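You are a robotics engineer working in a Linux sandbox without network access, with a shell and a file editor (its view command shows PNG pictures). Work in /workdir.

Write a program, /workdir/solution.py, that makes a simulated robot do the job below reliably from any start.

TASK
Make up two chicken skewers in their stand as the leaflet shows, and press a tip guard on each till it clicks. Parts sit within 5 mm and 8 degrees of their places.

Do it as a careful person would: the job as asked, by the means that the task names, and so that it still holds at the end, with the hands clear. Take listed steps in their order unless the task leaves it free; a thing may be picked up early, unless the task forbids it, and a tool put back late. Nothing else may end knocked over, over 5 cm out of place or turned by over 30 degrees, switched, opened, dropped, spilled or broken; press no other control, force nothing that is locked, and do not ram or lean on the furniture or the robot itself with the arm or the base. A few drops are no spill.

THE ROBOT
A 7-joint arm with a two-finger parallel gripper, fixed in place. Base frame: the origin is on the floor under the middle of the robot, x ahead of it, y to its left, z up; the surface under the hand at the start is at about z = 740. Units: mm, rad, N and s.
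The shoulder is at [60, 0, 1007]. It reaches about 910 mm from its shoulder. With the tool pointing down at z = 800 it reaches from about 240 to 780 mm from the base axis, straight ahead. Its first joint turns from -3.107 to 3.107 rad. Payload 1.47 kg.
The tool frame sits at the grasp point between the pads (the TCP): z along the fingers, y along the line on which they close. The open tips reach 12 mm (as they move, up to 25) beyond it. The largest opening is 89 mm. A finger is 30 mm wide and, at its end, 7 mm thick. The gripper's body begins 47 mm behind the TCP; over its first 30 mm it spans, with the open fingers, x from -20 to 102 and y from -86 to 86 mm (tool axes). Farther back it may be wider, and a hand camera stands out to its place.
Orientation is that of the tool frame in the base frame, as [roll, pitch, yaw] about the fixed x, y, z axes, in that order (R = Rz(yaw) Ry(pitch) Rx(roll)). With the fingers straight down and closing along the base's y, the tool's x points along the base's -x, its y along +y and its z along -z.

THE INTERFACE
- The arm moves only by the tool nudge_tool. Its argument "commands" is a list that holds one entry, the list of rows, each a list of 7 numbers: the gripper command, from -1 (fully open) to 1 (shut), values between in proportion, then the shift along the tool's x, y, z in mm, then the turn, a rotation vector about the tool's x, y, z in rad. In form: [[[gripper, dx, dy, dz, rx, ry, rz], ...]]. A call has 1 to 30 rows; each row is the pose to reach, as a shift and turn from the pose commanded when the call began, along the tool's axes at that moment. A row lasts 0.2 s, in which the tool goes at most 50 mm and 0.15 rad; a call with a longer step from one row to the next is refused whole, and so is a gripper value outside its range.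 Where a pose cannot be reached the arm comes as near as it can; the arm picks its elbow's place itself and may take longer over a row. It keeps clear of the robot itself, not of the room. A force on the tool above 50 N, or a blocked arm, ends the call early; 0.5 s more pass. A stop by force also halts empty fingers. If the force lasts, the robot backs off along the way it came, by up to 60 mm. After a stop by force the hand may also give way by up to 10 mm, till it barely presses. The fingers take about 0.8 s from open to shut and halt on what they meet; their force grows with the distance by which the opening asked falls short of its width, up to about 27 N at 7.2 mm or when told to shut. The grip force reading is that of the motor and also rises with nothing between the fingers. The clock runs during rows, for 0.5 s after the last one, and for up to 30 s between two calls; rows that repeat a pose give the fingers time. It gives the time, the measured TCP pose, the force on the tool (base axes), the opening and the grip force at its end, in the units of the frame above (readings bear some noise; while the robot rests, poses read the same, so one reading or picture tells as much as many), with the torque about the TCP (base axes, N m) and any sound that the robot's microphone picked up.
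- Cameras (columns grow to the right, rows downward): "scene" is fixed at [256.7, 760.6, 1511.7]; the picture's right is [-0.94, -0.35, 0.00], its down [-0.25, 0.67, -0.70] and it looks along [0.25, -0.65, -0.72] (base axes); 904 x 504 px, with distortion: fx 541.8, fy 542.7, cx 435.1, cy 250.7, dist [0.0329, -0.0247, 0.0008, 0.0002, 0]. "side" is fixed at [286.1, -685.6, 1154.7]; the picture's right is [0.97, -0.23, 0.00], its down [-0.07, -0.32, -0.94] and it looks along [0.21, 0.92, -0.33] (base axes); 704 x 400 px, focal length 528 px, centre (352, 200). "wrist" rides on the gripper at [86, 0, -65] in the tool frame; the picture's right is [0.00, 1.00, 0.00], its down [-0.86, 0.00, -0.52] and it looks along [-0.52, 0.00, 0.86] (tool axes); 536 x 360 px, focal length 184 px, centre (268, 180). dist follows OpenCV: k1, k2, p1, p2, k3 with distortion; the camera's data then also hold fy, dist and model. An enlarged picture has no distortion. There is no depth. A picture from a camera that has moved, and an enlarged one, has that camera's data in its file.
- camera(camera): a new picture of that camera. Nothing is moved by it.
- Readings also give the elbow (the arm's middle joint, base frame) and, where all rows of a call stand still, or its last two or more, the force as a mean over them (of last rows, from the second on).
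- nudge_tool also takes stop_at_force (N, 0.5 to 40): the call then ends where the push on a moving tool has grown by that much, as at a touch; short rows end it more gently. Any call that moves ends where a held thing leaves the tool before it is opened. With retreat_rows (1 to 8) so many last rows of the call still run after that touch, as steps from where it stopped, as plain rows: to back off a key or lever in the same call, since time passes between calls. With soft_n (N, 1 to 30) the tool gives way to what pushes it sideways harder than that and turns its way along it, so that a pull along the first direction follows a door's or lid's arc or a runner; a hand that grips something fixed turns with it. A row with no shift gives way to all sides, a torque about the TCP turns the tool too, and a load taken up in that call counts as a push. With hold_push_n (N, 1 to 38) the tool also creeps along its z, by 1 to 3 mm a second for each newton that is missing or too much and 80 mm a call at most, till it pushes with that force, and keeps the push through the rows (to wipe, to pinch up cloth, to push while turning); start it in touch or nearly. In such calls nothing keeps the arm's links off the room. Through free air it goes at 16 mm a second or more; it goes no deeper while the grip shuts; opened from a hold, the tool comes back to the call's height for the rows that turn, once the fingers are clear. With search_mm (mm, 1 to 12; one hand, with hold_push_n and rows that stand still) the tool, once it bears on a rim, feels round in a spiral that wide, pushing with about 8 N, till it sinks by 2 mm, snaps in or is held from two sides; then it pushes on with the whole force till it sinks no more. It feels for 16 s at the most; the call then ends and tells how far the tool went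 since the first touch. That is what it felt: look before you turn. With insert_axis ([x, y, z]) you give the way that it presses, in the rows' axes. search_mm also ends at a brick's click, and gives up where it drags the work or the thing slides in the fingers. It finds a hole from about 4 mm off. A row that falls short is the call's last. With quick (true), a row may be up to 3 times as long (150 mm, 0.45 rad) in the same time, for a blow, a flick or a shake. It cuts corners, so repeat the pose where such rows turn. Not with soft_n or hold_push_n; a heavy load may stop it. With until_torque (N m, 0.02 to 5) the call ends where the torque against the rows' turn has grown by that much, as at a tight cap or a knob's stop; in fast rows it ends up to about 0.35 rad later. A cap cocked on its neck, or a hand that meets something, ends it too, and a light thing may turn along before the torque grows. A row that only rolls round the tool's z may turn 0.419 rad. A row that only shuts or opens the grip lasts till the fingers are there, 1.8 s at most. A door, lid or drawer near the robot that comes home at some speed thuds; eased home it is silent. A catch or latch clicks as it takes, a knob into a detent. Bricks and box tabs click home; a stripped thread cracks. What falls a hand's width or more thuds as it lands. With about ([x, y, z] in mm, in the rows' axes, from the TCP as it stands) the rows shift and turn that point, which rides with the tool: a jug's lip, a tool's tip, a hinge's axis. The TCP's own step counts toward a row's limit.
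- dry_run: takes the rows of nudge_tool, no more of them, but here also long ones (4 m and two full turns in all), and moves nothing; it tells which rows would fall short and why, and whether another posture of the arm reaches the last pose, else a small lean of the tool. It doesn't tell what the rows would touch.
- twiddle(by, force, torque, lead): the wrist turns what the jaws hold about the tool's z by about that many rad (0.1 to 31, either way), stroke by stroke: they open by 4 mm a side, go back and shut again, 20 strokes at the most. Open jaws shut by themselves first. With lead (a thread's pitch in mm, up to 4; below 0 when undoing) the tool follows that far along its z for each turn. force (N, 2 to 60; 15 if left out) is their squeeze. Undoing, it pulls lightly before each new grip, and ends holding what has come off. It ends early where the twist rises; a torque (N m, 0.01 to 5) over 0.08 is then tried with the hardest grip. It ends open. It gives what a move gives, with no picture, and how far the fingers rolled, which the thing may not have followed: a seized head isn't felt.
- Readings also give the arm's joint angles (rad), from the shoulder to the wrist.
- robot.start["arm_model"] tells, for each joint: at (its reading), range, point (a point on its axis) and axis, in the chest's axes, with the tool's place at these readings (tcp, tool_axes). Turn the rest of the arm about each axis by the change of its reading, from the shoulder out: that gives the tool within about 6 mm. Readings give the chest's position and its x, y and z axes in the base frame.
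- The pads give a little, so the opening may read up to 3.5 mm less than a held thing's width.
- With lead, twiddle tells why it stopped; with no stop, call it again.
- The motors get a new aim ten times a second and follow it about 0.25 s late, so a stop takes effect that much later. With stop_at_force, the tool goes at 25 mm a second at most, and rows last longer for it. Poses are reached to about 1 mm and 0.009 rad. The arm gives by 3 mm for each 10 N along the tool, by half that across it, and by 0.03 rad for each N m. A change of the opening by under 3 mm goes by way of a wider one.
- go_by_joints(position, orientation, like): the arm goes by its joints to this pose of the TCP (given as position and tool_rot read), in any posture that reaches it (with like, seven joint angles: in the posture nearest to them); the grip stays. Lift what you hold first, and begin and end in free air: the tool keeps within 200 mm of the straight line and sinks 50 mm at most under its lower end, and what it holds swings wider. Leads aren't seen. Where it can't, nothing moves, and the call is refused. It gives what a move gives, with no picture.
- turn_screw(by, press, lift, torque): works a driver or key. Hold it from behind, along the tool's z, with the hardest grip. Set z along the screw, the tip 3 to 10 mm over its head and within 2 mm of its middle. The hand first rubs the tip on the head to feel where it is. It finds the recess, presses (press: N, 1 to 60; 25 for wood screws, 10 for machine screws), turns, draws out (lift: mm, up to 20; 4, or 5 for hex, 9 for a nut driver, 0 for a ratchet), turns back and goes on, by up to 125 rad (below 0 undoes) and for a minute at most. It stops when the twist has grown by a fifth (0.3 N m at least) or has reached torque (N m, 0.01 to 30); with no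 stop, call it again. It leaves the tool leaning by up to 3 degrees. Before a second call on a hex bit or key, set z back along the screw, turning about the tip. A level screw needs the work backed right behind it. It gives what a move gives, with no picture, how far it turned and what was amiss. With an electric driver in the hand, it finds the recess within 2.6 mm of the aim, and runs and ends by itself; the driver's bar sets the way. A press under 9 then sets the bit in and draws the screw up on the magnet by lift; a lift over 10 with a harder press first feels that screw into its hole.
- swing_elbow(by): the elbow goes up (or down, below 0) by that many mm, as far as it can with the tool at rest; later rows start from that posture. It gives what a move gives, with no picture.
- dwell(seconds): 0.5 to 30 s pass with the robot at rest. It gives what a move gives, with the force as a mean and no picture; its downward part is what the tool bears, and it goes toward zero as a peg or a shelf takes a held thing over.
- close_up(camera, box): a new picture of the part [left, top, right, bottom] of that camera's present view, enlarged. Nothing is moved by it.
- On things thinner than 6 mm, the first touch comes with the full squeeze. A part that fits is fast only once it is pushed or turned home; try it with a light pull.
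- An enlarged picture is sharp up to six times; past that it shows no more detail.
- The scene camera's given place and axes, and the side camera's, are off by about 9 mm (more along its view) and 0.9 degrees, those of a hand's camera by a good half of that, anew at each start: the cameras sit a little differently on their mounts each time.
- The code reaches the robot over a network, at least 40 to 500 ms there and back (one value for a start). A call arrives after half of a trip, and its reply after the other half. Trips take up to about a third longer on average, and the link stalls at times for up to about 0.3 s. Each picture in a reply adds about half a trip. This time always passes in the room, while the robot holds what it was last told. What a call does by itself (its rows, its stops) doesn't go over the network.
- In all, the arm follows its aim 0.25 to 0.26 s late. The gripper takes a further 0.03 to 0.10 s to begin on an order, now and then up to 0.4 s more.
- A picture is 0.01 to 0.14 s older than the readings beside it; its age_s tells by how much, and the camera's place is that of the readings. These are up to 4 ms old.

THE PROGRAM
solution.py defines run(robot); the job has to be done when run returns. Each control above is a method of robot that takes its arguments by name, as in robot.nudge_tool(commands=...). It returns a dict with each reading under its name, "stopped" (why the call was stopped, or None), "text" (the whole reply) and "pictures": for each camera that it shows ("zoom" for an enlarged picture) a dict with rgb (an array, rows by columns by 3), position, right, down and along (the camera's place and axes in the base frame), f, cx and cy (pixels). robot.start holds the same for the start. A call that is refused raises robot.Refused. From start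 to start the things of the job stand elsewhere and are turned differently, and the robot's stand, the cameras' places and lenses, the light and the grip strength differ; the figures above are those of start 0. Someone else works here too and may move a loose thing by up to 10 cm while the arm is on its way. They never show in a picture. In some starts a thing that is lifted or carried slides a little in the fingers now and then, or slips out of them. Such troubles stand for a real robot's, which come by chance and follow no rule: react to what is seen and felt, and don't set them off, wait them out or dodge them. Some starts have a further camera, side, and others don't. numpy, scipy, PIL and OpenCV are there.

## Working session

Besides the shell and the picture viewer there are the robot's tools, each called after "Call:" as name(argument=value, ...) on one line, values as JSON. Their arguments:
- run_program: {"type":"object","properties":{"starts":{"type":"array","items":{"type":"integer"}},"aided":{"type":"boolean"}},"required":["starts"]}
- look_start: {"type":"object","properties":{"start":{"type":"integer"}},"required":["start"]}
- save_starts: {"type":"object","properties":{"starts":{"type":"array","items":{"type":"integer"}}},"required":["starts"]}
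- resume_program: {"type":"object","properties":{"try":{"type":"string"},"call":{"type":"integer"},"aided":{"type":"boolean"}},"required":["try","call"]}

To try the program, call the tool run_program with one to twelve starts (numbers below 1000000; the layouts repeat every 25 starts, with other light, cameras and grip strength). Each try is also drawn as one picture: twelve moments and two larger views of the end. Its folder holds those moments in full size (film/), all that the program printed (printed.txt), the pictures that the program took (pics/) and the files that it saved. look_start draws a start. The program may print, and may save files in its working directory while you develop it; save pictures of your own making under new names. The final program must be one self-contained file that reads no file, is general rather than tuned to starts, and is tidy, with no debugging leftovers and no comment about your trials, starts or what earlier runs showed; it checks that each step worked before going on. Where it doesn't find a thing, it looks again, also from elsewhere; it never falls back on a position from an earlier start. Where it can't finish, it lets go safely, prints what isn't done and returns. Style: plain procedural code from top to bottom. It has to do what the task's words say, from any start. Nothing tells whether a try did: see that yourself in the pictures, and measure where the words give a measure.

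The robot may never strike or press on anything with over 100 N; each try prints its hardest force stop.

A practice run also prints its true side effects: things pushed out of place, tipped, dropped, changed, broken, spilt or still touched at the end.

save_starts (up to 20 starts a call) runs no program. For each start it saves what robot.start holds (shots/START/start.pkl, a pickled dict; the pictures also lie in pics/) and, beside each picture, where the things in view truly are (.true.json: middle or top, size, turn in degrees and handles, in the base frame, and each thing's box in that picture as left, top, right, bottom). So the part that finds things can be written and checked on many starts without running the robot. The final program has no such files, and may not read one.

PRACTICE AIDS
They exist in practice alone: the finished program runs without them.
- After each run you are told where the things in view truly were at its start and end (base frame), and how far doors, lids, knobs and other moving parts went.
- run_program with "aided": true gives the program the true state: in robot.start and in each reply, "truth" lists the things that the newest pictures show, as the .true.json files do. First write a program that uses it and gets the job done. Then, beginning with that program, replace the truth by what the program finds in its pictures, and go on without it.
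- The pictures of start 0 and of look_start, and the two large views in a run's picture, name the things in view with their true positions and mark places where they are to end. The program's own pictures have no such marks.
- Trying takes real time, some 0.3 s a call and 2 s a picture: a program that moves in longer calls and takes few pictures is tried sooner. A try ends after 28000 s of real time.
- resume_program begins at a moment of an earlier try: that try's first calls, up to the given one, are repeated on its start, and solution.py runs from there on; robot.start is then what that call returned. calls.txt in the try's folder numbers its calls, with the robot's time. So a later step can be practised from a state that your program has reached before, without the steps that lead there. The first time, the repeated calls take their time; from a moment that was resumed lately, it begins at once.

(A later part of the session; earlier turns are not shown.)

Call:
run_program(starts=[111,112,113,115,116,117,118,119,120,121,122,128], aided=true)

```text
start 111: the program ran to its end; ended at 937 s after 586 calls; force stops 0; side effects: none; picture: runs/021_start111/film.png
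truly, at the start (base frame, mm): steel skewer middle [545.0, 220.0, 771.0], turned -45.0 degrees; chicken cube middle [200.0, 375.0, 766.0], turned 136.0 degrees; green pepper ring middle [445.0, 240.0, 763.0], turned 95.0 degrees; chicken cube middle [54.0, 536.0, 766.0], turned -123.0 degrees; cherry tomato middle [423.0, 188.0, 766.0], turned 118.0 degrees; chicken cube middle [255.0, 453.0, 766.0], turned -55.0 degrees; steel skewer middle [588.0, 177.0, 771.0], turned -45.0 degrees; chicken cube middle [433.0, 482.0, 766.0], turned 124.0 degrees; green pepper ring middle [407.0, 287.0, 763.0], turned -33.0 degrees; chicken cube middle [204.0, 486.0, 766.0], turned 133.0 degrees; cherry tomato middle [544.0, 320.0, 770.0], turned 132.0 degrees; chicken cube middle [353.0, 566.0, 766.0], turned -54.0 degrees; tip guard middle [308.0, 296.0, 763.0], turned -147.0 degrees; tip guard middle [621.0, 363.0, 763.0], turned -121.0 degrees; skewer stand middle [339.0, 467.0, 771.0], turned -45.0 degrees; long green board middle [325.0, 453.0, 756.0], turned -45.0 degrees
truly, at the end (base frame, mm): steel skewer middle [308.0, 498.0, 857.0], turned 1.0 degrees; chicken cube middle [372.0, 434.0, 922.0], turned 90.0 degrees; green pepper ring middle [371.0, 434.0, 852.0], turned 21.0 degrees; chicken cube middle [372.0, 434.0, 873.0], turned 41.0 degrees; cherry tomato middle [372.0, 434.0, 897.0], turned -138.0 degrees; chicken cube middle [372.0, 435.0, 831.0], turned -10.0 degrees; steel skewer middle [371.0, 435.0, 857.0], turned -67.0 degrees; chicken cube middle [309.0, 500.0, 831.0], turned -45.0 degrees; green pepper ring middle [308.0, 497.0, 852.0], turned -101.0 degrees; chicken cube middle [309.0, 498.0, 873.0], turned 5.0 degrees; cherry tomato middle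 [307.0, 499.0, 897.0], turned -32.0 degrees; chicken cube middle [308.0, 499.0, 922.0], turned 55.0 degrees; tip guard middle [308.0, 499.0, 951.0], turned 137.0 degrees; tip guard middle [371.0, 435.0, 951.0], turned 124.0 degrees; steel vegetable tray middle [488.0, 332.0, 760.0], turned -45.0 degrees; skewer stand middle [339.0, 467.0, 771.0], turned -45.0 degrees
Both skewers are made up and both tip guards have clicked.

start 112: the program ran to its end; ended at 821 s after 545 calls; force stops 0; side effects: none; picture: runs/021_start112/film.png
truly, at the start (base frame, mm): steel skewer middle [510.0, 255.0, 771.0], turned -45.0 degrees; chicken cube middle [280.0, 345.0, 766.0], turned 118.0 degrees; green pepper ring middle [173.0, 457.0, 763.0], turned 54.0 degrees; chicken cube middle [281.0, 421.0, 766.0], turned 65.0 degrees; cherry tomato middle [465.0, 375.0, 770.0], turned -118.0 degrees; chicken cube middle [313.0, 656.0, 766.0], turned 42.0 degrees; steel skewer middle [552.0, 213.0, 771.0], turned -45.0 degrees; chicken cube middle [159.0, 592.0, 770.0], turned -28.0 degrees; green pepper ring middle [589.0, 168.0, 763.0], turned -32.0 degrees; chicken cube middle [356.0, 619.0, 766.0], turned -22.0 degrees; cherry tomato middle [221.0, 436.0, 766.0], turned -124.0 degrees; chicken cube middle [25.0, 574.0, 766.0], turned 155.0 degrees; tip guard middle [499.0, 106.0, 763.0], turned 138.0 degrees; tip guard middle [391.0, 530.0, 763.0], turned 12.0 degrees; steel vegetable tray middle [453.0, 368.0, 760.0], turned -45.0 degrees; skewer stand middle [304.0, 502.0, 771.0], turned -45.0 degrees
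truly, at the end (base frame, mm): steel skewer middle [272.0, 534.0, 857.0], turned -88.0 degrees; chicken cube middle [336.0, 470.0, 873.0], turned 40.0 degrees; green pepper ring middle [273.0, 533.0, 852.0], turned -6.0 degrees; chicken cube middle [273.0, 534.0, 873.0], turned 5.0 degrees; cherry tomato middle [336.0, 469.0, 897.0], turned -102.0 degrees; chicken cube middle [273.0, 533.0, 831.0], turned -45.0 degrees; steel skewer middle [336.0, 470.0, 857.0], turned 51.0 degrees; chicken cube middle [272.0, 534.0, 922.0], turned 55.0 degrees; green pepper ring middle [335.0, 470.0, 852.0], turned -13.0 degrees; chicken cube middle [334.0, 470.0, 831.0], turned -11.0 degrees; cherry tomato middle [271.0, 534.0, 897.0], turned -33.0 degrees; chicken cube middle [336.0, 470.0, 922.0], turned 90.0 degrees; tip guard middle [336.0, 470.0, 951.0], turned -146.0 degrees; tip guard middle [272.0, 534.0, 951.0], turned -17.0 degrees; steel vegetable tray middle [453.0, 368.0, 760.0], turned -45.0 degrees; skewer stand middle [304.0, 502.0, 771.0], turned -45.0 degrees
Both skewers are made up and both tip guards have clicked.

start 113: the program ran to its end; ended at 967 s after 655 calls; force stops 0; side effects: skewer tip1 on the floor; picture: runs/021_start113/film.png
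truly, at the start (base frame, mm): steel skewer middle [474.0, 291.0, 771.0], turned -45.0 degrees; chicken cube middle [226.0, 418.0, 766.0], turned 152.0 degrees; green pepper ring middle [431.0, 548.0, 763.0], turned 112.0 degrees; chicken cube middle [333.0, 644.0, 766.0], turned 11.0 degrees; cherry tomato middle [444.0, 129.0, 766.0], turned -74.0 degrees; chicken cube middle [277.0, 624.0, 766.0], turned -68.0 degrees; steel skewer middle [517.0, 248.0, 771.0], turned -45.0 degrees; chicken cube middle [38.0, 550.0, 766.0], turned -61.0 degrees; green pepper ring middle [273.0, 300.0, 763.0], turned -29.0 degrees; chicken cube middle [-11.0, 619.0, 766.0], turned -54.0 degrees; cherry tomato middle [166.0, 460.0, 766.0], turned -52.0 degrees; chicken cube middle [103.0, 633.0, 770.0], turned 66.0 degrees; tip guard middle [356.0, 535.0, 763.0], turned 37.0 degrees; tip guard middle [542.0, 161.0, 749.0], turned 158.0 degrees; skewer stand middle [269.0, 537.0, 771.0], turned -45.0 degrees; long green board middle [255.0, 523.0, 756.0], turned -45.0 degrees
truly, at the end (base frame, mm): steel skewer middle [237.0, 569.0, 857.0], turned -66.0 degrees; chicken cube middle [237.0, 569.0, 831.0], turned -45.0 degrees; green pepper ring middle [237.0, 569.0, 852.0], turned -8.0 degrees; chicken cube middle [236.0, 569.0, 873.0], turned 5.0 degrees; cherry tomato middle [300.0, 505.0, 897.0], turned 121.0 degrees; chicken cube middle [302.0, 505.0, 922.0], turned 90.0 degrees; steel skewer middle [301.0, 506.0, 857.0], turned 53.0 degrees; chicken cube middle [301.0, 506.0, 873.0], turned 40.0 degrees; green pepper ring middle [301.0, 505.0, 852.0], turned 77.0 degrees; chicken cube middle [237.0, 569.0, 922.0], turned 55.0 degrees; cherry tomato middle [236.0,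 568.0, 897.0], turned 18.0 degrees; chicken cube middle [301.0, 505.0, 831.0], turned 170.0 degrees; tip guard middle [237.0, 569.0, 951.0], turned 23.0 degrees; steel meat tray middle [78.0, 700.0, 760.0], turned -45.0 degrees
Stopped: no guard was found that the hand can take.
Not done: guard (right)

start 115: the program ran to its end; ended at 1088 s after 564 calls; force stops 0; side effects: none; picture: runs/021_start115/film.png
truly, at the start (base frame, mm): steel skewer middle [510.0, 255.0, 771.0], turned -45.0 degrees; chicken cube middle [328.0, 604.0, 766.0], turned 40.0 degrees; green pepper ring middle [336.0, 209.0, 749.0], turned 18.0 degrees; chicken cube middle [180.0, 507.0, 766.0], turned -175.0 degrees; cherry tomato middle [372.0, 546.0, 766.0], turned 126.0 degrees; chicken cube middle [63.0, 524.0, 766.0], turned 120.0 degrees; steel skewer middle [552.0, 213.0, 771.0], turned -45.0 degrees; chicken cube middle [23.0, 577.0, 766.0], turned 1.0 degrees; green pepper ring middle [293.0, 313.0, 763.0], turned -46.0 degrees; chicken cube middle [92.0, 737.0, 770.0], turned -52.0 degrees; cherry tomato middle [232.0, 445.0, 766.0], turned -41.0 degrees; chicken cube middle [122.0, 583.0, 770.0], turned 57.0 degrees; tip guard middle [175.0, 371.0, 749.0], turned 124.0 degrees; tip guard middle [371.0, 227.0, 763.0], turned -128.0 degrees; steel vegetable tray middle [453.0, 368.0, 760.0], turned -45.0 degrees; skewer stand middle [304.0, 502.0, 771.0], turned -45.0 degrees
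truly, at the end (base frame, mm): steel skewer middle [272.0, 534.0, 857.0], turned -90.0 degrees; chicken cube middle [272.0, 534.0, 922.0], turned 55.0 degrees; green pepper ring middle [335.0, 470.0, 852.0], turned 128.0 degrees; chicken cube middle [272.0, 534.0, 831.0], turned -45.0 degrees; cherry tomato middle [272.0, 535.0, 897.0], turned 66.0 degrees; chicken cube middle [272.0, 534.0, 873.0], turned 5.0 degrees; steel skewer middle [336.0, 470.0, 857.0], turned 51.0 degrees; chicken cube middle [336.0, 470.0, 922.0], turned 90.0 degrees; green pepper ring middle [272.0, 534.0, 852.0], turned -147.0 degrees; chicken cube middle [335.0, 470.0, 873.0], turned 40.0 degrees; cherry tomato middle [337.0, 471.0, 897.0], turned -145.0 degrees; chicken cube middle [337.0, 470.0, 831.0], turned 170.0 degrees; tip guard middle [336.0, 470.0, 951.0], turned 49.0 degrees; tip guard middle [272.0, 534.0, 951.0], turned -68.0 degrees; skewer stand middle [304.0, 502.0, 771.0], turned -45.0 degrees; long green board middle [290.0, 488.0, 756.0], turned -45.0 degrees
Both skewers are made up and both tip guards have clicked.

start 116: the program ran to its end; ended at 809 s after 537 calls; force stops 0; side effects: none; picture: runs/021_start116/film.png
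truly, at the start (base frame, mm): steel skewer middle [441.0, -230.0, 771.0], turned -90.0 degrees; chicken cube middle [372.0, 6.0, 766.0], turned -136.0 degrees; green pepper ring middle [393.0, 73.0, 763.0], turned 172.0 degrees; chicken cube middle [283.0, 152.0, 758.0], turned 80.0 degrees; cherry tomato middle [463.0, -86.0, 770.0], turned -82.0 degrees; chicken cube middle [486.0, 340.0, 770.0], turned -2.0 degrees; steel skewer middle [441.0, -290.0, 771.0], turned -90.0 degrees; chicken cube middle [318.0, 101.0, 766.0], turned -172.0 degrees; green pepper ring middle [282.0, -260.0, 752.0], turned 89.0 degrees; chicken cube middle [450.0, 254.0, 770.0], turned -177.0 degrees; cherry tomato middle [322.0, 206.0, 766.0], turned 68.0 degrees; chicken cube middle [320.0, 430.0, 766.0], turned -50.0 degrees; tip guard middle [316.0, -299.0, 763.0], turned -6.0 degrees; tip guard middle [446.0, -365.0, 749.0], turned 16.0 degrees; skewer stand middle [470.0, 90.0, 771.0], turned -90.0 degrees; long green board middle [450.0, 90.0, 756.0], turned -90.0 degrees
truly, at the end (base frame, mm): steel skewer middle [470.0, 135.0, 857.0], turned 30.0 degrees; chicken cube middle [469.0, 46.0, 831.0], turned -55.0 degrees; green pepper ring middle [470.0, 135.0, 852.0], turned 97.0 degrees; chicken cube middle [469.0, 46.0, 873.0], turned -4.0 degrees; cherry tomato middle [470.0, 46.0, 897.0], turned -112.0 degrees; chicken cube middle [469.0, 135.0, 922.0], turned 10.0 degrees; steel skewer middle [470.0, 45.0, 857.0], turned -8.0 degrees; chicken cube middle [470.0, 136.0, 873.0], turned -40.0 degrees; green pepper ring middle [469.0, 45.0, 852.0], turned -67.0 degrees; chicken cube middle [470.0, 135.0, 831.0], turned -90.0 degrees; cherry tomato middle [470.0,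 136.0, 897.0], turned -171.0 degrees; chicken cube middle [470.0, 44.0, 922.0], turned 44.0 degrees; tip guard middle [470.0, 135.0, 951.0], turned 144.0 degrees; tip guard middle [470.0, 45.0, 951.0], turned -163.0 degrees; steel vegetable tray middle [480.0, -110.0, 760.0], turned -90.0 degrees; skewer stand middle [470.0, 90.0, 771.0], turned -90.0 degrees
Both skewers are made up and both tip guards have clicked.

start 117: the program ran to its end; ended at 930 s after 575 calls; force stops 0; side effects: none; picture: runs/021_start117/film.png
truly, at the start (base frame, mm): steel skewer middle [441.0, -130.0, 771.0], turned -90.0 degrees; chicken cube middle [321.0, 326.0, 766.0], turned -61.0 degrees; green pepper ring middle [544.0, 78.0, 763.0], turned 172.0 degrees; chicken cube middle [582.0, 282.0, 766.0], turned 146.0 degrees; cherry tomato middle [568.0, -127.0, 766.0], turned -8.0 degrees; chicken cube middle [302.0, 416.0, 766.0], turned 171.0 degrees; steel skewer middle [441.0, -190.0, 771.0], turned -90.0 degrees; chicken cube middle [414.0, 440.0, 770.0], turned -11.0 degrees; green pepper ring middle [416.0, -243.0, 763.0], turned 83.0 degrees; chicken cube middle [502.0, 361.0, 770.0], turned -107.0 degrees; cherry tomato middle [357.0, 235.0, 766.0], turned 73.0 degrees; chicken cube middle [312.0, 502.0, 766.0], turned 58.0 degrees; tip guard middle [560.0, 170.0, 763.0], turned -137.0 degrees; tip guard middle [330.0, 281.0, 763.0], turned 127.0 degrees; steel vegetable tray middle [480.0, -10.0, 760.0], turned -90.0 degrees
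truly, at the end (base frame, mm): steel skewer middle [470.0, 235.0, 857.0], turned 34.0 degrees; chicken cube middle [470.0, 235.0, 873.0], turned -40.0 degrees; green pepper ring middle [469.0, 236.0, 852.0], turned 41.0 degrees; chicken cube middle [471.0, 236.0, 831.0], turned -91.0 degrees; cherry tomato middle [471.0, 145.0, 897.0], turned -38.0 degrees; chicken cube middle [470.0, 236.0, 922.0], turned 10.0 degrees; steel skewer middle [470.0, 145.0, 857.0], turned -6.0 degrees; chicken cube middle [471.0, 145.0, 873.0], turned -5.0 degrees; green pepper ring middle [470.0, 145.0, 852.0], turned -97.0 degrees; chicken cube middle [469.0, 144.0, 831.0], turned -55.0 degrees; cherry tomato middle [471.0, 235.0, 897.0], turned 13.0 degrees; chicken cube middle [471.0, 146.0, 922.0], turned 45.0 degrees; tip guard middle [470.0, 235.0, 951.0], turned -33.0 degrees; tip guard middle [470.0, 145.0, 951.0], turned 75.0 degrees; steel vegetable tray middle [480.0, -10.0, 760.0], turned -90.0 degrees; skewer stand middle [470.0, 190.0, 771.0], turned -90.0 degrees
Both skewers are made up and both tip guards have clicked.

start 118: the program ran to its end; ended at 1064 s after 642 calls; force stops 0; side effects: none; picture: runs/021_start118/film.png
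truly, at the start (base frame, mm): steel skewer middle [397.0, -439.0, 771.0], turned -135.0 degrees; chicken cube middle [732.0, -65.0, 770.0], turned -160.0 degrees; green pepper ring middle [389.0, -359.0, 763.0], turned 156.0 degrees; chicken cube middle [492.0, -167.0, 766.0], turned -171.0 degrees; cherry tomato middle [278.0, -482.0, 766.0], turned -43.0 degrees; chicken cube middle [757.0, -263.0, 766.0], turned 147.0 degrees; steel skewer middle [354.0, -482.0, 771.0], turned -135.0 degrees; chicken cube middle [671.0, 6.0, 766.0], turned -122.0 degrees; green pepper ring middle [387.0, -228.0, 754.0], turned 41.0 degrees; chicken cube middle [878.0, -21.0, 770.0], turned -142.0 degrees; cherry tomato middle [552.0, -206.0, 766.0], turned 134.0 degrees; chicken cube middle [646.0, -88.0, 766.0], turned 1.0 degrees; tip guard middle [617.0, -443.0, 763.0], turned 105.0 degrees; tip guard middle [339.0, -308.0, 763.0], turned -171.0 degrees; skewer stand middle [643.0, -233.0, 771.0], turned -135.0 degrees; long green board middle [629.0, -219.0, 756.0], turned -135.0 degrees
truly, at the end (base frame, mm): steel skewer middle [675.0, -202.0, 857.0], turned -135.0 degrees; chicken cube middle [612.0, -265.0, 831.0], turned -100.0 degrees; green pepper ring middle [613.0, -265.0, 852.0], turned -96.0 degrees; chicken cube middle [676.0, -203.0, 873.0], turned -85.0 degrees; cherry tomato middle [612.0, -264.0, 897.0], turned -133.0 degrees; chicken cube middle [612.0, -266.0, 922.0], turned 0.0 degrees; steel skewer middle [612.0, -266.0, 857.0], turned -43.0 degrees; chicken cube middle [612.0, -264.0, 873.0], turned -50.0 degrees; green pepper ring middle [676.0, -201.0, 852.0], turned -144.0 degrees; chicken cube middle [675.0, -202.0, 922.0], turned -35.0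 degrees; cherry tomato middle [676.0, -203.0, 897.0], turned 103.0 degrees; chicken cube middle [676.0, -201.0, 831.0], turned -46.0 degrees; tip guard middle [675.0, -202.0, 951.0], turned -165.0 degrees; tip guard middle [612.0, -266.0, 951.0], turned -20.0 degrees; skewer stand middle [643.0, -233.0, 771.0], turned -135.0 degrees; long green board middle [629.0, -219.0, 756.0], turned -135.0 degrees
Both skewers are made up and both tip guards have clicked.

start 119: the program ran to its end; ended at 791 s after 510 calls; force stops 0; side effects: none; picture: runs/021_start119/film.png
truly, at the start (base frame, mm): steel skewer middle [441.0, -80.0, 771.0], turned -90.0 degrees; chicken cube middle [352.0, 284.0, 766.0], turned 7.0 degrees; green pepper ring middle [372.0, 193.0, 763.0], turned -178.0 degrees; chicken cube middle [575.0, 243.0, 766.0], turned -106.0 degrees; cherry tomato middle [308.0, 213.0, 766.0], turned -69.0 degrees; chicken cube middle [546.0, 335.0, 766.0], turned -75.0 degrees; steel skewer middle [441.0, -140.0, 771.0], turned -90.0 degrees; chicken cube middle [340.0, 357.0, 766.0], turned 99.0 degrees; green pepper ring middle [348.0, 122.0, 763.0], turned 70.0 degrees; chicken cube middle [486.0, 556.0, 770.0], turned -97.0 degrees; cherry tomato middle [372.0, 11.0, 766.0], turned 71.0 degrees; chicken cube middle [321.0, 447.0, 766.0], turned 36.0 degrees; tip guard middle [307.0, -17.0, 763.0], turned 95.0 degrees; tip guard middle [584.0, 183.0, 763.0], turned 28.0 degrees; skewer stand middle [470.0, 240.0, 771.0], turned -90.0 degrees; long green board middle [450.0, 240.0, 756.0], turned -90.0 degrees
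truly, at the end (base frame, mm): steel skewer middle [470.0, 285.0, 857.0], turned 22.0 degrees; chicken cube middle [470.0, 285.0, 873.0], turned -40.0 degrees; green pepper ring middle [470.0, 285.0, 852.0], turned -164.0 degrees; chicken cube middle [471.0, 285.0, 831.0], turned -90.0 degrees; cherry tomato middle [471.0, 285.0, 897.0], turned -121.0 degrees; chicken cube middle [471.0, 195.0, 831.0], turned 125.0 degrees; steel skewer middle [470.0, 195.0, 857.0], turned -8.0 degrees; chicken cube middle [471.0, 196.0, 873.0], turned -5.0 degrees; green pepper ring middle [470.0, 194.0, 852.0], turned -36.0 degrees; chicken cube middle [472.0, 195.0, 922.0], turned 45.0 degrees; cherry tomato middle [471.0, 195.0, 897.0], turned 176.0 degrees; chicken cube middle [470.0, 285.0, 922.0], turned 10.0 degrees; tip guard middle [470.0, 195.0, 951.0], turned -26.0 degrees; tip guard middle [470.0, 285.0, 951.0], turned 117.0 degrees; skewer stand middle [470.0, 240.0, 771.0], turned -90.0 degrees; long green board middle [450.0, 240.0, 756.0], turned -90.0 degrees
Both skewers are made up and both tip guards have clicked.

start 120: the program ran to its end; ended at 879 s after 552 calls; force stops 0; side effects: none; picture: runs/021_start120/film.png
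truly, at the start (base frame, mm): steel skewer middle [441.0, -130.0, 771.0], turned -90.0 degrees; chicken cube middle [542.0, 250.0, 766.0], turned 66.0 degrees; green pepper ring middle [381.0, -58.0, 763.0], turned 83.0 degrees; chicken cube middle [328.0, 541.0, 766.0], turned -130.0 degrees; cherry tomato middle [571.0, 18.0, 766.0], turned 166.0 degrees; chicken cube middle [396.0, 351.0, 770.0], turned 5.0 degrees; steel skewer middle [441.0, -190.0, 771.0], turned -90.0 degrees; chicken cube middle [320.0, 294.0, 766.0], turned -170.0 degrees; green pepper ring middle [340.0, 69.0, 763.0], turned -140.0 degrees; chicken cube middle [486.0, 506.0, 770.0], turned -97.0 degrees; cherry tomato middle [504.0, 48.0, 770.0], turned 19.0 degrees; chicken cube middle [317.0, 409.0, 766.0], turned 87.0 degrees; tip guard middle [278.0, 119.0, 749.0], turned -70.0 degrees; tip guard middle [301.0, 161.0, 763.0], turned 29.0 degrees; steel meat tray middle [450.0, 440.0, 760.0], turned -90.0 degrees
truly, at the end (base frame, mm): steel skewer middle [470.0, 235.0, 857.0], turned 27.0 degrees; chicken cube middle [469.0, 236.0, 831.0], turned -94.0 degrees; green pepper ring middle [469.0, 236.0, 852.0], turned -162.0 degrees; chicken cube middle [328.0, 541.0, 766.0], turned -130.0 degrees; cherry tomato middle [470.0, 234.0, 897.0], turned 107.0 degrees; chicken cube middle [471.0, 236.0, 873.0], turned -43.0 degrees; steel skewer middle [470.0, 145.0, 857.0], turned -128.0 degrees; chicken cube middle [469.0, 146.0, 831.0], turned -55.0 degrees; green pepper ring middle [469.0, 145.0, 852.0], turned -68.0 degrees; chicken cube middle [486.0, 506.0, 770.0], turned -97.0 degrees; cherry tomato middle [614.0, 265.0, 757.0], turned -8.0 degrees; chicken cube middle [469.0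, 144.0, 873.0], turned -5.0 degrees; tip guard middle [278.0, 119.0, 749.0], turned -70.0 degrees; tip guard middle [301.0, 161.0, 763.0], turned 29.0 degrees; chicken skewers leaflet middle [718.0, 136.0, 873.0], turned -91.0 degrees; skewer stand middle [470.0, 190.0, 771.0], turned -90.0 degrees
Stopped: no tomato was found that the hand can take.
Not done: tomato (right), chicken (left), chicken (right), guard (left), guard (right)

start 121: the program ran to its end; ended at 855 s after 563 calls; force stops 0; side effects: none; picture: runs/021_start121/film.png
truly, at the start (base frame, mm): steel skewer middle [441.0, -80.0, 771.0], turned -90.0 degrees; chicken cube middle [546.0, 260.0, 766.0], turned 131.0 degrees; green pepper ring middle [361.0, -10.0, 763.0], turned -10.0 degrees; chicken cube middle [372.0, 348.0, 766.0], turned -103.0 degrees; cherry tomato middle [326.0, 198.0, 766.0], turned -106.0 degrees; chicken cube middle [320.0, 395.0, 766.0], turned -39.0 degrees; steel skewer middle [441.0, -140.0, 771.0], turned -90.0 degrees; chicken cube middle [339.0, 250.0, 766.0], turned 178.0 degrees; green pepper ring middle [572.0, 94.0, 763.0], turned 85.0 degrees; chicken cube middle [561.0, 311.0, 766.0], turned -73.0 degrees; cherry tomato middle [380.0, 107.0, 766.0], turned 0.0 degrees; chicken cube middle [326.0, 473.0, 766.0], turned -156.0 degrees; tip guard middle [545.0, 199.0, 763.0], turned 110.0 degrees; tip guard middle [281.0, 234.0, 749.0], turned -110.0 degrees; steel vegetable tray middle [480.0, 40.0, 760.0], turned -90.0 degrees; skewer stand middle [470.0, 240.0, 771.0], turned -90.0 degrees
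truly, at the end (base frame, mm): steel skewer middle [470.0, 285.0, 857.0], turned -119.0 degrees; chicken cube middle [471.0, 284.0, 873.0], turned 141.0 degrees; green pepper ring middle [471.0, 196.0, 852.0], turned -99.0 degrees; chicken cube middle [470.0, 196.0, 831.0], turned -55.0 degrees; cherry tomato middle [470.0, 196.0, 897.0], turned -121.0 degrees; chicken cube middle [469.0, 286.0, 922.0], turned 11.0 degrees; steel skewer middle [470.0, 195.0, 857.0], turned -8.0 degrees; chicken cube middle [470.0, 195.0, 873.0], turned -5.0 degrees; green pepper ring middle [469.0, 285.0, 852.0], turned -155.0 degrees; chicken cube middle [470.0, 286.0, 831.0], turned -90.0 degrees; cherry tomato middle [469.0, 285.0, 897.0], turned 120.0 degrees; chicken cube middle [470.0, 196.0, 922.0], turned 45.0 degrees; tip guard middle [470.0, 285.0, 951.0], turned 95.0 degrees; tip guard middle [470.0, 195.0, 951.0], turned -170.0 degrees; skewer stand middle [470.0, 240.0, 771.0], turned -90.0 degrees; long green board middle [450.0, 240.0, 756.0], turned -90.0 degrees
Both skewers are made up and both tip guards have clicked.

start 122: the program ran to its end; ended at 784 s after 507 calls; force stops 0; side effects: none; picture: runs/021_start122/film.png
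truly, at the start (base frame, mm): steel skewer middle [491.0, -80.0, 771.0], turned -90.0 degrees; chicken cube middle [536.0, 424.0, 770.0], turned -95.0 degrees; green pepper ring middle [634.0, -32.0, 763.0], turned 177.0 degrees; chicken cube middle [369.0, 275.0, 766.0], turned 85.0 degrees; cherry tomato middle [623.0, 98.0, 766.0], turned 42.0 degrees; chicken cube middle [586.0, 282.0, 766.0], turned 20.0 degrees; steel skewer middle [491.0, -140.0, 771.0], turned -90.0 degrees; chicken cube middle [369.0, 575.0, 766.0], turned -108.0 degrees; green pepper ring middle [403.0, 127.0, 763.0], turned 170.0 degrees; chicken cube middle [388.0, 422.0, 766.0], turned 25.0 degrees; cherry tomato middle [455.0, 255.0, 766.0], turned -172.0 degrees; chicken cube middle [445.0, 346.0, 766.0], turned 95.0 degrees; tip guard middle [394.0, 165.0, 763.0], turned -150.0 degrees; tip guard middle [361.0, -160.0, 763.0], turned 66.0 degrees; steel vegetable tray middle [530.0, 40.0, 760.0], turned -90.0 degrees; skewer stand middle [520.0, 240.0, 771.0], turned -90.0 degrees
truly, at the end (base frame, mm): steel skewer middle [520.0, 286.0, 857.0], turned 31.0 degrees; chicken cube middle [520.0, 287.0, 873.0], turned -39.0 degrees; green pepper ring middle [520.0, 196.0, 852.0], turned -34.0 degrees; chicken cube middle [520.0, 196.0, 873.0], turned -5.0 degrees; cherry tomato middle [521.0, 194.0, 897.0], turned -19.0 degrees; chicken cube middle [519.0, 286.0, 831.0], turned -89.0 degrees; steel skewer middle [520.0, 195.0, 857.0], turned -5.0 degrees; chicken cube middle [520.0, 195.0, 922.0], turned 45.0 degrees; green pepper ring middle [520.0, 284.0, 852.0], turned 38.0 degrees; chicken cube middle [520.0, 286.0, 922.0], turned 10.0 degrees; cherry tomato middle [520.0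, 287.0, 897.0], turned -67.0 degrees; chicken cube middle [520.0, 196.0, 831.0], turned -54.0 degrees; tip guard middle [520.0, 286.0, 951.0], turned -44.0 degrees; tip guard middle [520.0, 195.0, 951.0], turned 171.0 degrees; steel vegetable tray middle [530.0, 40.0, 760.0], turned -90.0 degrees; skewer stand middle [520.0, 240.0, 771.0], turned -90.0 degrees
Both skewers are made up and both tip guards have clicked.

start 128: the program ran to its end; ended at 680 s after 390 calls; force stops 0; side effects: none; picture: runs/021_start128/film.png
truly, at the start (base frame, mm): steel skewer middle [510.0, 255.0, 771.0], turned -45.0 degrees; chicken cube middle [258.0, 412.0, 766.0], turned 98.0 degrees; green pepper ring middle [335.0, 239.0, 763.0], turned -16.0 degrees; chicken cube middle [365.0, 543.0, 766.0], turned 87.0 degrees; cherry tomato middle [285.0, 368.0, 766.0], turned -133.0 degrees; chicken cube middle [53.0, 476.0, 755.0], turned -142.0 degrees; steel skewer middle [552.0, 213.0, 771.0], turned -45.0 degrees; chicken cube middle [214.0, 479.0, 766.0], turned -177.0 degrees; green pepper ring middle [552.0, 416.0, 763.0], turned 71.0 degrees; chicken cube middle [163.0, 619.0, 770.0], turned 84.0 degrees; cherry tomato middle [274.0, 311.0, 766.0], turned 72.0 degrees; chicken cube middle [322.0, 593.0, 766.0], turned 116.0 degrees; tip guard middle [146.0, 405.0, 749.0], turned 21.0 degrees; tip guard middle [593.0, 349.0, 763.0], turned -144.0 degrees; skewer stand middle [304.0, 502.0, 771.0], turned -45.0 degrees; long green board middle [290.0, 488.0, 756.0], turned -45.0 degrees
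truly, at the end (base frame, mm): steel skewer middle [336.0, 471.0, 857.0], turned 50.0 degrees; chicken cube middle [258.0, 412.0, 766.0], turned 98.0 degrees; green pepper ring middle [335.0, 471.0, 852.0], turned 31.0 degrees; chicken cube middle [337.0, 470.0, 831.0], turned 79.0 degrees; cherry tomato middle [285.0, 368.0, 766.0], turned -133.0 degrees; chicken cube middle [53.0, 476.0, 755.0], turned -142.0 degrees; steel skewer middle [272.0, 534.0, 857.0], turned -59.0 degrees; chicken cube middle [214.0, 479.0, 766.0], turned -177.0 degrees; green pepper ring middle [271.0, 535.0, 852.0], turned -8.0 degrees; chicken cube middle [273.0, 534.0, 831.0], turned -45.0 degrees; cherry tomato middle [274.0, 311.0, 766.0], turned 72.0 degrees; chicken cube middle [541.0, 193.0, 766.0], turned 30.0 degrees; tip guard middle [146.0, 405.0, 749.0], turned 21.0 degrees; tip guard middle [593.0, 349.0, 763.0], turned -144.0 degrees; steel meat tray middle [113.0, 665.0, 760.0], turned -45.0 degrees
Stopped: no chicken was found that the hand can take.
Not done: chicken (left), chicken (right), tomato (left), tomato (right), chicken (left), chicken (right), guard (left), guard (right)
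```

```bash
cd /workdir; python rep.py 021 | cut -c1-200 | awk '{k=$0; sub(/^ *#[0-9]+ /,"",k); if(k!=p) print; p=k}' | head -190
```

```text
== runs/021_start111 cpu 89.350858751
  #106 REFUSED twice
  #148 plan NONE chicken [353.6  565.17 766.  ]
  #177 SET_DOWN
  #177 NEWPLACE ('chicken cube', 576.0, 157.0, 766.0) 30.0 0
  #196 PICK_FAILED
  #196 NEWPLACE ('chicken cube', 255.0, 385.0, 766.0) -55.0 0
  #224 tries 3 SEATED chicken TRUTH chicken d[0.2 0.8 0. ] yaw-10 tilt0 stand [340.07
  #244 held pepper [ 0.27 -0.4  28.2 ] moved [-3.94 -0.4   4.32] turned [-0.01 -3.57  0.  ]
  #377 held tomato [ 0.43 -0.17 13.09] moved [ 4.72 -0.01 -1.29] turned [-0.02  0.68  0.  ]
  #381 held tomato [ 0.55 -0.17 12.77] moved [ 4.84 -0.01 -1.6 ] turned [-0.02  0.75 -0.  ]
  #388 tries 3 SEATED tomato TRUTH tomato d[-1.3  0.  -0.5] yaw-32 tilt0 stand [340.0
  #452 survey ch1.02 gu1.00 gu0.88 gu0.60
  minq {'measure_stand': 0.49, 'pick_up': 0.51, 'see_held': 0.35, 'is_seated_sk': 0.25, 'follow_stand': 0.21, 'is_seated': 0.5} refused 5
== runs/021_start112 cpu 81.839682575
  #349 survey ch1.06 ch1.00 gu0.99 gu0.98 gu0.56 gu0.51 to1.03
  minq {'measure_stand': 0.47, 'pick_up': 0.42, 'see_held': 0.33, 'is_seated_sk': 0.23, 'follow_stand': 0.18, 'is_seated': 0.44} refused 3
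== runs/021_start113 cpu 106.58274614700001
  #113 plan NONE chicken [278.38 622.77 765.6 ]
  #142 SET_DOWN
  #142 NEWPLACE ('chicken cube', 506.0, 227.0, 766.0) 30.0 0
  #178 tries 3 SEATED chicken TRUTH chicken d[ 0.   0.6 -0.2] yaw-45 tilt0 stand [268
  #307 held chicken [-0.16 -0.63 23.45] moved [ 0.4  -0.62  4.17] turned [ 0.02 -0.73  0.01]
  #531 #531 t832 pick_up/withdraw/glide [545.0, 156.2, 1041.7] F [0.1, -0.3, 0.0] gap 0.3  {'heard': 'thud, thud'}
  #532 #532 t832 look/travel/swing [545.2, 156.3, 1042.4] F [-0.3, 0.0, -0.3] gap 0.3 the held thing left the tool; the commanded pose is now the measured one {'heard': 'thud'}
  #532 NEWPLACE ('tip guard', 719.0, 21.0, 7.0) 176.0 87
  #532 tries 1 NOT_SEATED guard TRUTH guard d[-63.5  64.3  -0.2] yaw23 tilt0 stand [2
  #532 survey gu0.60 gu0.56 gu0.55 gu0.55 gu0.51
  #532 survey gu0.64 gu0.58 gu0.55
  #532 survey
  minq {'measure_stand': 0.47, 'pick_up': 0.24, 'see_held': 0.11, 'is_seated_sk': 0.24, 'follow_stand': 0.17, 'is_seated': -0.02} refused 2
== runs/021_start115 cpu 82.62660278400001
  #135 held chicken [ 0.62  0.   26.27] moved [0. 0. 0.] turned [0. 0. 0.]
  #139 REFUSED twice
  #145 SET_DOWN
  #162 PICK_FAILED
  #162 NEWPLACE ('chicken cube', 187.0, 421.0, 766.0) -178.0 0
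  #190 tries 3 SEATED chicken TRUTH chicken d[ 0.2 -0.2 -0.1] yaw-45 tilt0 stand [303
  minq {'measure_stand': 0.41, 'pick_up': 0.33, 'see_held': 0.08, 'is_seated_sk': 0.19, 'follow_stand': 0.13, 'is_seated': 0.48} refused 10
== runs/021_start116 cpu 77.373647103
  #333 held tomato [ 2.79 -0.45 12.79] moved [ 3.17 -0.25 -2.18] turned [ -0.01 -11.05   0.  ]
  #340 survey ch1.05 ch1.02 gu1.02 gu0.69 gu0.59 gu0.56 to0.85
  minq {'measure_stand': 0.45, 'pick_up': 0.39, 'see_held': 0.35, 'is_seated_sk': 0.24, 'follow_stand': 0.14, 'is_seated': 0.42} refused 4
== runs/021_start117 cpu 82.197500362
  #226 REFUSED twice
  #263 held chicken [-1.38  0.27 21.7 ] moved [-4.22  0.27  1.15] turned [ -0.04 -13.38   0.02]
  #268 held chicken [ 2.79  0.75 21.65] moved [ 4.17  0.48 -0.05] turned [ 0.04 15.66 -0.04]
  #272 held chicken [-4.41  0.25 28.95] moved [-3.03 -0.02  7.25] turned [-0.02  8.4   0.  ]
  #276 held chicken [ 3.95  0.99 22.15] moved [5.33 0.72 0.45] turned [-0.02  7.69 -0.  ]
  #283 tries 4 SEATED chicken TRUTH chicken d[-0.8 -0.6  0.3] yaw-40 tilt0 stand [470
  #499 #499 t832 pick_up/withdraw/glide [331.5, 282.4, 982.3] F [-0.1, -0.4, 1.0] gap 0.0 stopped in row 7: the held thing left the tool; the commanded pose is now the measured one
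  #500 NEWPLACE ('tip guard', 305.0, 299.0, 761.0) 66.0 90
  #500 tries 1 NOT_SEATED guard TRUTH guard d[-1.1 89.4  0.3] yaw-33 tilt0 stand [470
  #500 survey gu0.60 gu0.55 gu0.53 gu0.53
  minq {'measure_stand': 0.49, 'pick_up': 0.35, 'see_held': 0.21, 'is_seated_sk': 0.24, 'follow_stand': 0.23, 'is_seated': -0.03} refused 3
== runs/021_start118 cpu 118.122124514
  #68 REFUSED twice
  #74 SET_DOWN
  #99 REFUSED twice
  #105 SET_DOWN
  #138 tries 4 SEATED skewer TRUTH skewer d[-1.4 -0.8  0. ] yaw-135 tilt0 stand [ 644
  #177 plan NONE chicken [ 757.16 -262.6   765.98]
  #206 SET_DOWN
  #206 NEWPLACE ('chicken cube', 352.0, -465.0, 766.0) -163.0 0
  #234 tries 3 SEATED chicken TRUTH chicken d[-0.4  0.2  0. ] yaw-46 tilt0 stand [ 64
  #259 held chicken [-2.64  0.5  24.17] moved [-3.    0.9   1.88] turned [ 0.09 -2.95  0.02]
  #315 NEWPLACE ('green pepper ring', 339.0, -353.0, 763.0) 158.0 0
  #317 PICK_FAILED
  #317 NEWPLACE ('green pepper ring', 323.0, -351.0, 763.0) 158.0 0
  #435 held tomato [ 3.02  0.55 14.65] moved [ 3.9   0.04 -1.49] turned [ 0.   -1.28 -0.  ]
  #566 held guard [-2.56 -0.49 19.4 ] moved [-2.54 -0.98  2.78] turned [0.   0.29 0.  ]
  minq {'measure_stand': 0.45, 'pick_up': -0.21, 'see_held': 0.35, 'is_seated_sk': 0.24, 'follow_stand': 0.14, 'is_seated': 0.53} refused 27
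== runs/021_start119 cpu 75.977464096
  #171 held chicken [-7.5   0.56 22.28] moved [-3.14  1.09  2.19] turned [ 0.09  1.35 -0.  ]
  #428 held chicken [-0.95  0.47 21.52] moved [-0.88  0.16  6.54] turned [ 0.02  0.71 -0.02]
  minq {'measure_stand': 0.49, 'pick_up': 0.37, 'see_held': 0.07, 'is_seated_sk': 0.21, 'follow_stand': 0.18, 'is_seated': 0.5} refused 2
== runs/021_start120 cpu 136.83379101900002
  #244 PICK_FAILED
  #244 NEWPLACE ('green pepper ring', 370.0, 155.0, 763.0) -142.0 0
  #329 held chicken [ 5.68 -0.24 25.87] moved [ 0.8  -0.09  4.7 ] turned [-0.05 -2.71  0.03]
  #361 held tomato [ 5.94 -0.33 16.75] moved [ 5.85 -0.76 -3.95] turned [-0.01 -0.23  0.  ]
  #365 held tomato [ 5.89 -0.44 16.2 ] moved [ 5.8  -0.87 -4.5 ] turned [-0.01 -0.43  0.  ]
  #369 held tomato [ 5.81 -0.34 16.43] moved [ 5.72 -0.77 -4.27] turned [-0.02 -0.2   0.  ]
  #373 held tomato [ 5.71 -0.39 16.15] moved [ 5.63 -0.82 -4.55] turned [-0.01 -0.12  0.  ]
  #377 held tomato [ 5.57 -0.36 16.39] moved [ 5.49 -0.79 -4.31] turned [-0.01 -0.45  0.  ]
  #381 held tomato [ 6.02 -0.3  16.71] moved [ 5.93 -0.73 -3.99] turned [-0.01 -0.15  0.  ]
  #386 #386 t612 deliver/set_fingers/glide [470.6, 232.8, 917.5] F [-0.3, 0.4, 0.2] gap 43.2  {'mean force': [0.43, -0.28, 0.37], 'heard': 'thud'}
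  #388 NEWPLACE ('cherry tomato', 614.0, 265.0, 757.0) -8.0 40
  #388 tries 7 NOT_SEATED tomato TRUTH tomato d[ 144.9   29.8 -140.4] yaw-8 tilt40 st
  #388 plan NONE tomato [612.42 264.73 757.04]
  #436 plan NONE tomato [612.62 264.73 757.29]
  #436 survey ch1.02 gu0.93 gu0.74 gu0.59 gu0.52 to1.00
  #436 plan NONE tomato [612.63 264.97 756.99]
  #436 survey ch1.01 gu0.91 gu0.63 gu0.54 gu0.52 gu0.51 gu0.50 to1.00
  #436 plan NONE tomato [612.68 264.96 756.55]
  #436 survey ch1.05 ch0.99 gu0.88 gu0.64 gu0.55 gu0.53 gu0.53 gu0.51 to1.00
  #436 plan NONE tomato [612.59 264.78 756.91]
  minq {'measure_stand': 0.45, 'pick_up': 0.39, 'see_held': 0.24, 'is_seated_sk': 0.23, 'follow_stand': 0.22, 'is_seated': -0.04} refused 5
== runs/021_start121 cpu 82.235384298
  #81 tries 3 SEATED skewer TRUTH skewer d[ 0.6 -0.9  0.1] yaw-119 tilt0 stand [469.
  #139 held chicken [ 4.11 -0.   23.61] moved [0. 0. 0.] turned [0. 0. 0.]
  #144 held chicken [ 4.02  0.36 28.34] moved [-0.08  0.36  4.73] turned [  0.05 -11.34   0.  ]
  #151 NEWPLACE ('chicken cube', 469.0, 359.0, 766.0) 95.0 180
  #151 tries 2 NOT_SEATED chicken TRUTH chicken d[ -0.4  73.1 -64.9] yaw95 tilt180 st
  minq {'measure_stand': 0.45, 'pick_up': 0.38, 'see_held': -0.03, 'is_seated_sk': 0.25, 'follow_stand': 0.18, 'is_seated': 0.02} refused 1
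== runs/021_start122 cpu 75.920049288
  #198 held pepper [ 1.59 -0.81 18.91] moved [ 5.75 -0.81 -5.12] turned [ -0.06 -12.49  -0.05]
  #203 held pepper [-6.98 -0.78 24.25] moved [-8.57  0.03  5.34] turned [ 0.01 13.    0.01]
  minq {'measure_stand': 0.4, 'pick_up': 0.45, 'see_held': 0.14, 'is_seated_sk': 0.22, 'follow_stand': 0.12, 'is_seated': 0.49} refused 0
== runs/021_start128 cpu 63.521817211
  #115 plan NONE chicken [323.22 592.4  766.07]
  #144 SET_DOWN
  #144 NEWPLACE ('chicken cube', 541.0, 193.0, 766.0) 30.0 0
  #144 plan NONE chicken [365.63 542.91 766.07]
  #169 SET_DOWN
  #169 NEWPLACE ('chicken cube', 454.0, 350.0, 770.0) 30.0 0
  #197 tries 4 SEATED chicken TRUTH chicken d[-0.8  0.4 -0.1] yaw-46 tilt0 stand [304
  #214 NEWPLACE ('chicken cube', 428.0, 409.0, 770.0) 29.0 0
  #216 PICK_FAILED
  #308 survey gu1.00 gu0.68 gu0.60 gu0.53 gu0.51 gu0.50 gu0.50 sk0.92 sk0.64 sk0.62 sk0.56 to0.95 to0.81
  #308 survey ch0.68 gu0.99 gu0.52 pe0.54 sk0.85 sk0.80 sk0.51 to1.00 to0.87
  #308 survey gu0.97 gu0.77 gu0.55 gu0.51 gu0.50 sk1.07 sk0.97 sk0.67 sk0.61 to0.96 to0.83
  minq {'measure_stand': 0.43, 'pick_up': -0.21, 'see_held': 0.4, 'is_seated_sk': 0.2, 'follow_stand': 0.19, 'is_seated': 0.58} refused 1
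```

```bash
cd /workdir && grep -n "" runs/021_start113/trace.txt | awk -F: '/#531 t832/{e=NR} {a[NR]=$0} END{for(i=e-17;i<=e+1;i++)print a[i]}' | cut -c1-190; echo; awk '/#361 t/{s=NR} /#386 t/{e=NR} {a[NR]=$0} END{for(i=s-18;i<=e;i++)print a[i]}' runs/021_start120/trace.txt | cut -c1-135
```

```text
461:   fit follow_stand q0.19 [ 0.06 -0.07  0.  ]
462:SEATED guard TRUTH guard d[ 0.   0.6 -0.2] yaw23 tilt0 stand [268.74 536.53 754.23] [[269.0, 537.0, 771.0]]
463:pose guard [173, 174, 175] [541.97 160.41 749.23] tilt0 q0.28 TRUTH guard d[ 0.   0.6 -0.2] yaw158 tilt0
464:plan guard [541.97 160.41 749.23] cost0.5 hold [ 4. -0. 18.] tilt-0 az 135->-30 open 29.1 goal [300.53 504.68 951.23]
465:  #523 t818 pick_up/set_fingers/glide [470.4, 281.3, 1046.9] F [0.2, 0.4, 0.0] gap 28.8  {'mean force': [0.26, -0.26, -0.28]}
466:  #524 t821 come_above/travel/swing [545.3, 157.7, 1043.5] F [0.2, 0.1, 0.5] gap 28.8  
467:  #525 t823 pick_up/come_above/glide [545.5, 157.6, 822.1] F [-0.4, -0.5, 0.7] gap 28.8  
468:   view 176 ['pick_up'] TRUTH guard d[ 0.   0.6 -0.2] yaw158 tilt0
469:   fit pick_up q0.24 [-0.53 -0.25  0.  ]
470:   fit pick_up q0.36 [-0.3  0.1  0. ]
471:  #527 t826 add_part/pick_up/glide [544.4, 157.4, 766.7] F [-0.1, 0.3, -0.5] gap 28.8  
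472:  #528 t828 pick_up/set_fingers/glide [544.5, 157.4, 766.9] F [0.2, 0.4, -0.1] gap 14.6  {'mean force': [-0.03, -0.07, 0.12]}
473:   view 177 ['see_held'] TRUTH guard d[-0.6  0.6 -0.2] yaw157 tilt0
474:   fit see_held q0.47 [-0.08 -0.61 -0.56]
475:   best see_held guard q0.47 [-0.08 -0.61 -0.56]
476:held guard [ 3.69 -0.49 18.24] moved [-0.38 -0.49  0.56] turned [-0.01 -0.55 -0.  ]
477:  #530 t830 pick_up/withdraw/glide [543.7, 156.9, 823.0] F [-0.2, 1.5, -0.3] gap 14.6  
478:  #531 t832 pick_up/withdraw/glide [545.0, 156.2, 1041.7] F [0.1, -0.3, 0.0] gap 0.3  {'heard': 'thud, thud'}
479:  #532 t832 look/travel/swing [545.2, 156.3, 1042.4] F [-0.3, 0.0, -0.3] gap 0.3 the held thing left the tool; the commanded pose is now the measured one {'heard': 'thud'}

SEATED chicken TRUTH chicken d[-0.  -1.2  0.1] yaw-5 tilt0 stand [469.08 190.23 753.95] []
pose tomato [119, 120, 121] [503.06  47.95 770.45] tilt0 q0.72 TRUTH tomato d[ 0.9  0.1 -0.4] yaw19 tilt0
plan tomato [503.06  47.95 770.45] cost0.7 hold [ 0.  0. 21.] tilt18 az -90->120 open 42.7 goal [469.11 235.23 897.45]
  #351 t564 pick_up/set_fingers/glide [428.5, -100.9, 1047.0] F [0.5, -0.2, -0.4] gap 43.6  {'mean force': [-0.18, 0.03, -0.02]}
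  #352 t566 come_above/travel/swing [503.1, 41.7, 1046.8] F [-0.2, 0.2, -0.2] gap 43.6  
  #353 t568 pick_up/come_above/glide [504.5, 41.7, 844.3] F [0.2, 0.1, 0.6] gap 43.6  
   view 122 ['pick_up'] TRUTH tomato d[ 0.9  0.1 -0.4] yaw19 tilt0
   fit pick_up q0.58 [0.24 0.07 0.  ]
   fit pick_up q0.47 [ 0.26 -0.33  0.  ]
  #355 t572 add_part/pick_up/glide [503.0, 41.8, 790.5] F [0.6, 0.7, -0.9] gap 43.6  
  #356 t573 pick_up/set_fingers/glide [502.8, 41.7, 790.4] F [0.5, 0.8, -0.1] gap 27.9  {'mean force': [-0.02, -0.12, 0.01]}
   view 123 ['see_held'] TRUTH tomato d[ 0.2 -0.   0.6] yaw18 tilt0
   fit see_held q0.46 [-0.43  0.03  0.25]
   best see_held tomato q0.52 [-0.4  -6.77  2.84]
held tomato [ 0.08  0.43 20.7 ] moved [-0.11  0.43 -0.23] turned [-0. -2.  0.]
  #358 t575 pick_up/withdraw/glide [503.7, 42.3, 844.9] F [0.8, -0.2, 0.4] gap 27.9  
  #359 t577 pick_up/withdraw/glide [503.7, 40.8, 1045.2] F [0.4, -0.1, -0.6] gap 27.9  
  #360 t581 come_above/travel/swing [466.1, 241.1, 1050.5] F [-0.5, 0.0, -0.6] gap 27.9  
  #361 t582 deliver/come_above/glide [467.3, 241.0, 1011.5] F [0.0, 0.1, 0.6] gap 27.9  
   view 124 ['see_held'] TRUTH tomato d[-0.9  0.2 -0.8] yaw-132 tilt0
   fit see_held q0.33 [-0.36  0.47 -0.8 ]
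   best see_held tomato q0.59 [-4.05  5.49  1.96]
held tomato [ 5.94 -0.33 16.75] moved [ 5.85 -0.76 -3.95] turned [-0.01 -0.23  0.  ]
  #363 t584 deliver/slide_home/glide [470.1, 235.2, 989.1] F [0.6, 0.1, 0.7] gap 27.9  
  #364 t586 deliver/slide_home/glide [470.3, 236.0, 985.5] F [-0.8, -1.0, 1.1] gap 27.9 stopped in row 6: the force on the tool changed
  #365 t587 deliver/slide_home/glide [470.4, 236.3, 994.2] F [1.0, -0.8, -0.7] gap 27.9  
   view 125 ['see_held'] TRUTH tomato d[-1.  -0.1 -0.5] yaw-132 tilt0
   fit see_held q0.24 [-0.34  0.12 -0.47]
   best see_held tomato q0.50 [-4.21  5.54  2.5 ]
held tomato [ 5.89 -0.44 16.2 ] moved [ 5.8  -0.87 -4.5 ] turned [-0.01 -0.43  0.  ]
  #367 t588 deliver/slide_home/glide [469.5, 235.0, 988.9] F [-0.2, 0.2, 0.3] gap 27.9  
  #368 t590 deliver/slide_home/glide [470.4, 235.2, 985.3] F [-0.2, -0.2, 0.5] gap 27.9 stopped in row 5: the force on the tool changed
  #369 t591 deliver/slide_home/glide [470.1, 234.8, 993.2] F [-0.2, -0.5, -0.1] gap 27.9  
   view 126 ['see_held'] TRUTH tomato d[-0.6 -0.5 -0.5] yaw-132 tilt0
   fit see_held q0.26 [-0.25  0.13 -0.53]
   best see_held tomato q0.55 [-4.03  5.48  2.29]
held tomato [ 5.81 -0.34 16.43] moved [ 5.72 -0.77 -4.27] turned [-0.02 -0.2   0.  ]
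  #371 t593 deliver/slide_home/glide [468.6, 235.2, 989.0] F [-0.5, 0.3, 0.5] gap 27.9  
  #372 t594 deliver/slide_home/glide [469.0, 235.4, 985.5] F [-0.2, -0.6, 0.5] gap 27.9 stopped in row 6: the force on the tool changed
  #373 t596 deliver/slide_home/glide [469.0, 235.0, 992.5] F [-1.0, -0.3, -0.1] gap 27.9  
   view 127 ['see_held'] TRUTH tomato d[-0.5  0.3  0.2] yaw-132 tilt0
   fit see_held q0.24 [-0.15  0.01 -0.27]
   best see_held tomato q0.54 [-4.07  5.46  2.58]
held tomato [ 5.71 -0.39 16.15] moved [ 5.63 -0.82 -4.55] turned [-0.01 -0.12  0.  ]
  #375 t597 deliver/slide_home/glide [471.1, 237.0, 989.0] F [0.4, -0.2, -0.9] gap 27.9  
  #376 t599 deliver/slide_home/glide [471.7, 236.1, 985.4] F [-0.5, -0.3, 0.0] gap 27.9 stopped in row 5: the force on the tool changed
  #377 t600 deliver/slide_home/glide [470.5, 236.5, 993.0] F [0.9, 0.6, -0.9] gap 27.9  
   view 128 ['see_held'] TRUTH tomato d[-0.1 -0.3 -0.3] yaw-132 tilt0
   fit see_held q0.25 [-0.13 -0.05 -0.43]
   best see_held tomato q0.55 [-3.97  5.27  2.42]
held tomato [ 5.57 -0.36 16.39] moved [ 5.49 -0.79 -4.31] turned [-0.01 -0.45  0.  ]
  #379 t601 deliver/slide_home/glide [466.7, 235.6, 988.5] F [0.0, 0.2, -0.4] gap 27.9  
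  #380 t603 deliver/slide_home/glide [467.6, 235.5, 985.4] F [-0.1, 0.6, 0.9] gap 27.9 stopped in row 6: the force on the tool changed 
  #381 t604 deliver/slide_home/glide [467.4, 235.1, 993.2] F [0.0, 0.3, -0.8] gap 27.9  
   view 129 ['see_held'] TRUTH tomato d[ 0.1  0.3 -0.5] yaw-132 tilt0
   fit see_held q0.24 [-0.17  0.21 -0.84]
   best see_held tomato q0.56 [-4.09  5.58  1.93]
held tomato [ 6.02 -0.3  16.71] moved [ 5.93 -0.73 -3.99] turned [-0.01 -0.15  0.  ]
  #383 t606 deliver/slide_home/glide [471.2, 233.0, 988.5] F [-0.9, 0.2, -0.1] gap 27.9  
  #384 t608 deliver/slide_home/glide [471.1, 231.9, 974.1] F [-0.4, 0.2, -0.5] gap 27.9  
  #385 t611 deliver/slide_home/glide [471.6, 232.6, 918.4] F [1.5, -1.8, 1.3] gap 27.9  
  #386 t612 deliver/set_fingers/glide [470.6, 232.8, 917.5] F [-0.3, 0.4, 0.2] gap 43.2  {'mean force': [0.43, -0.28, 0.37], 'heard': '
```

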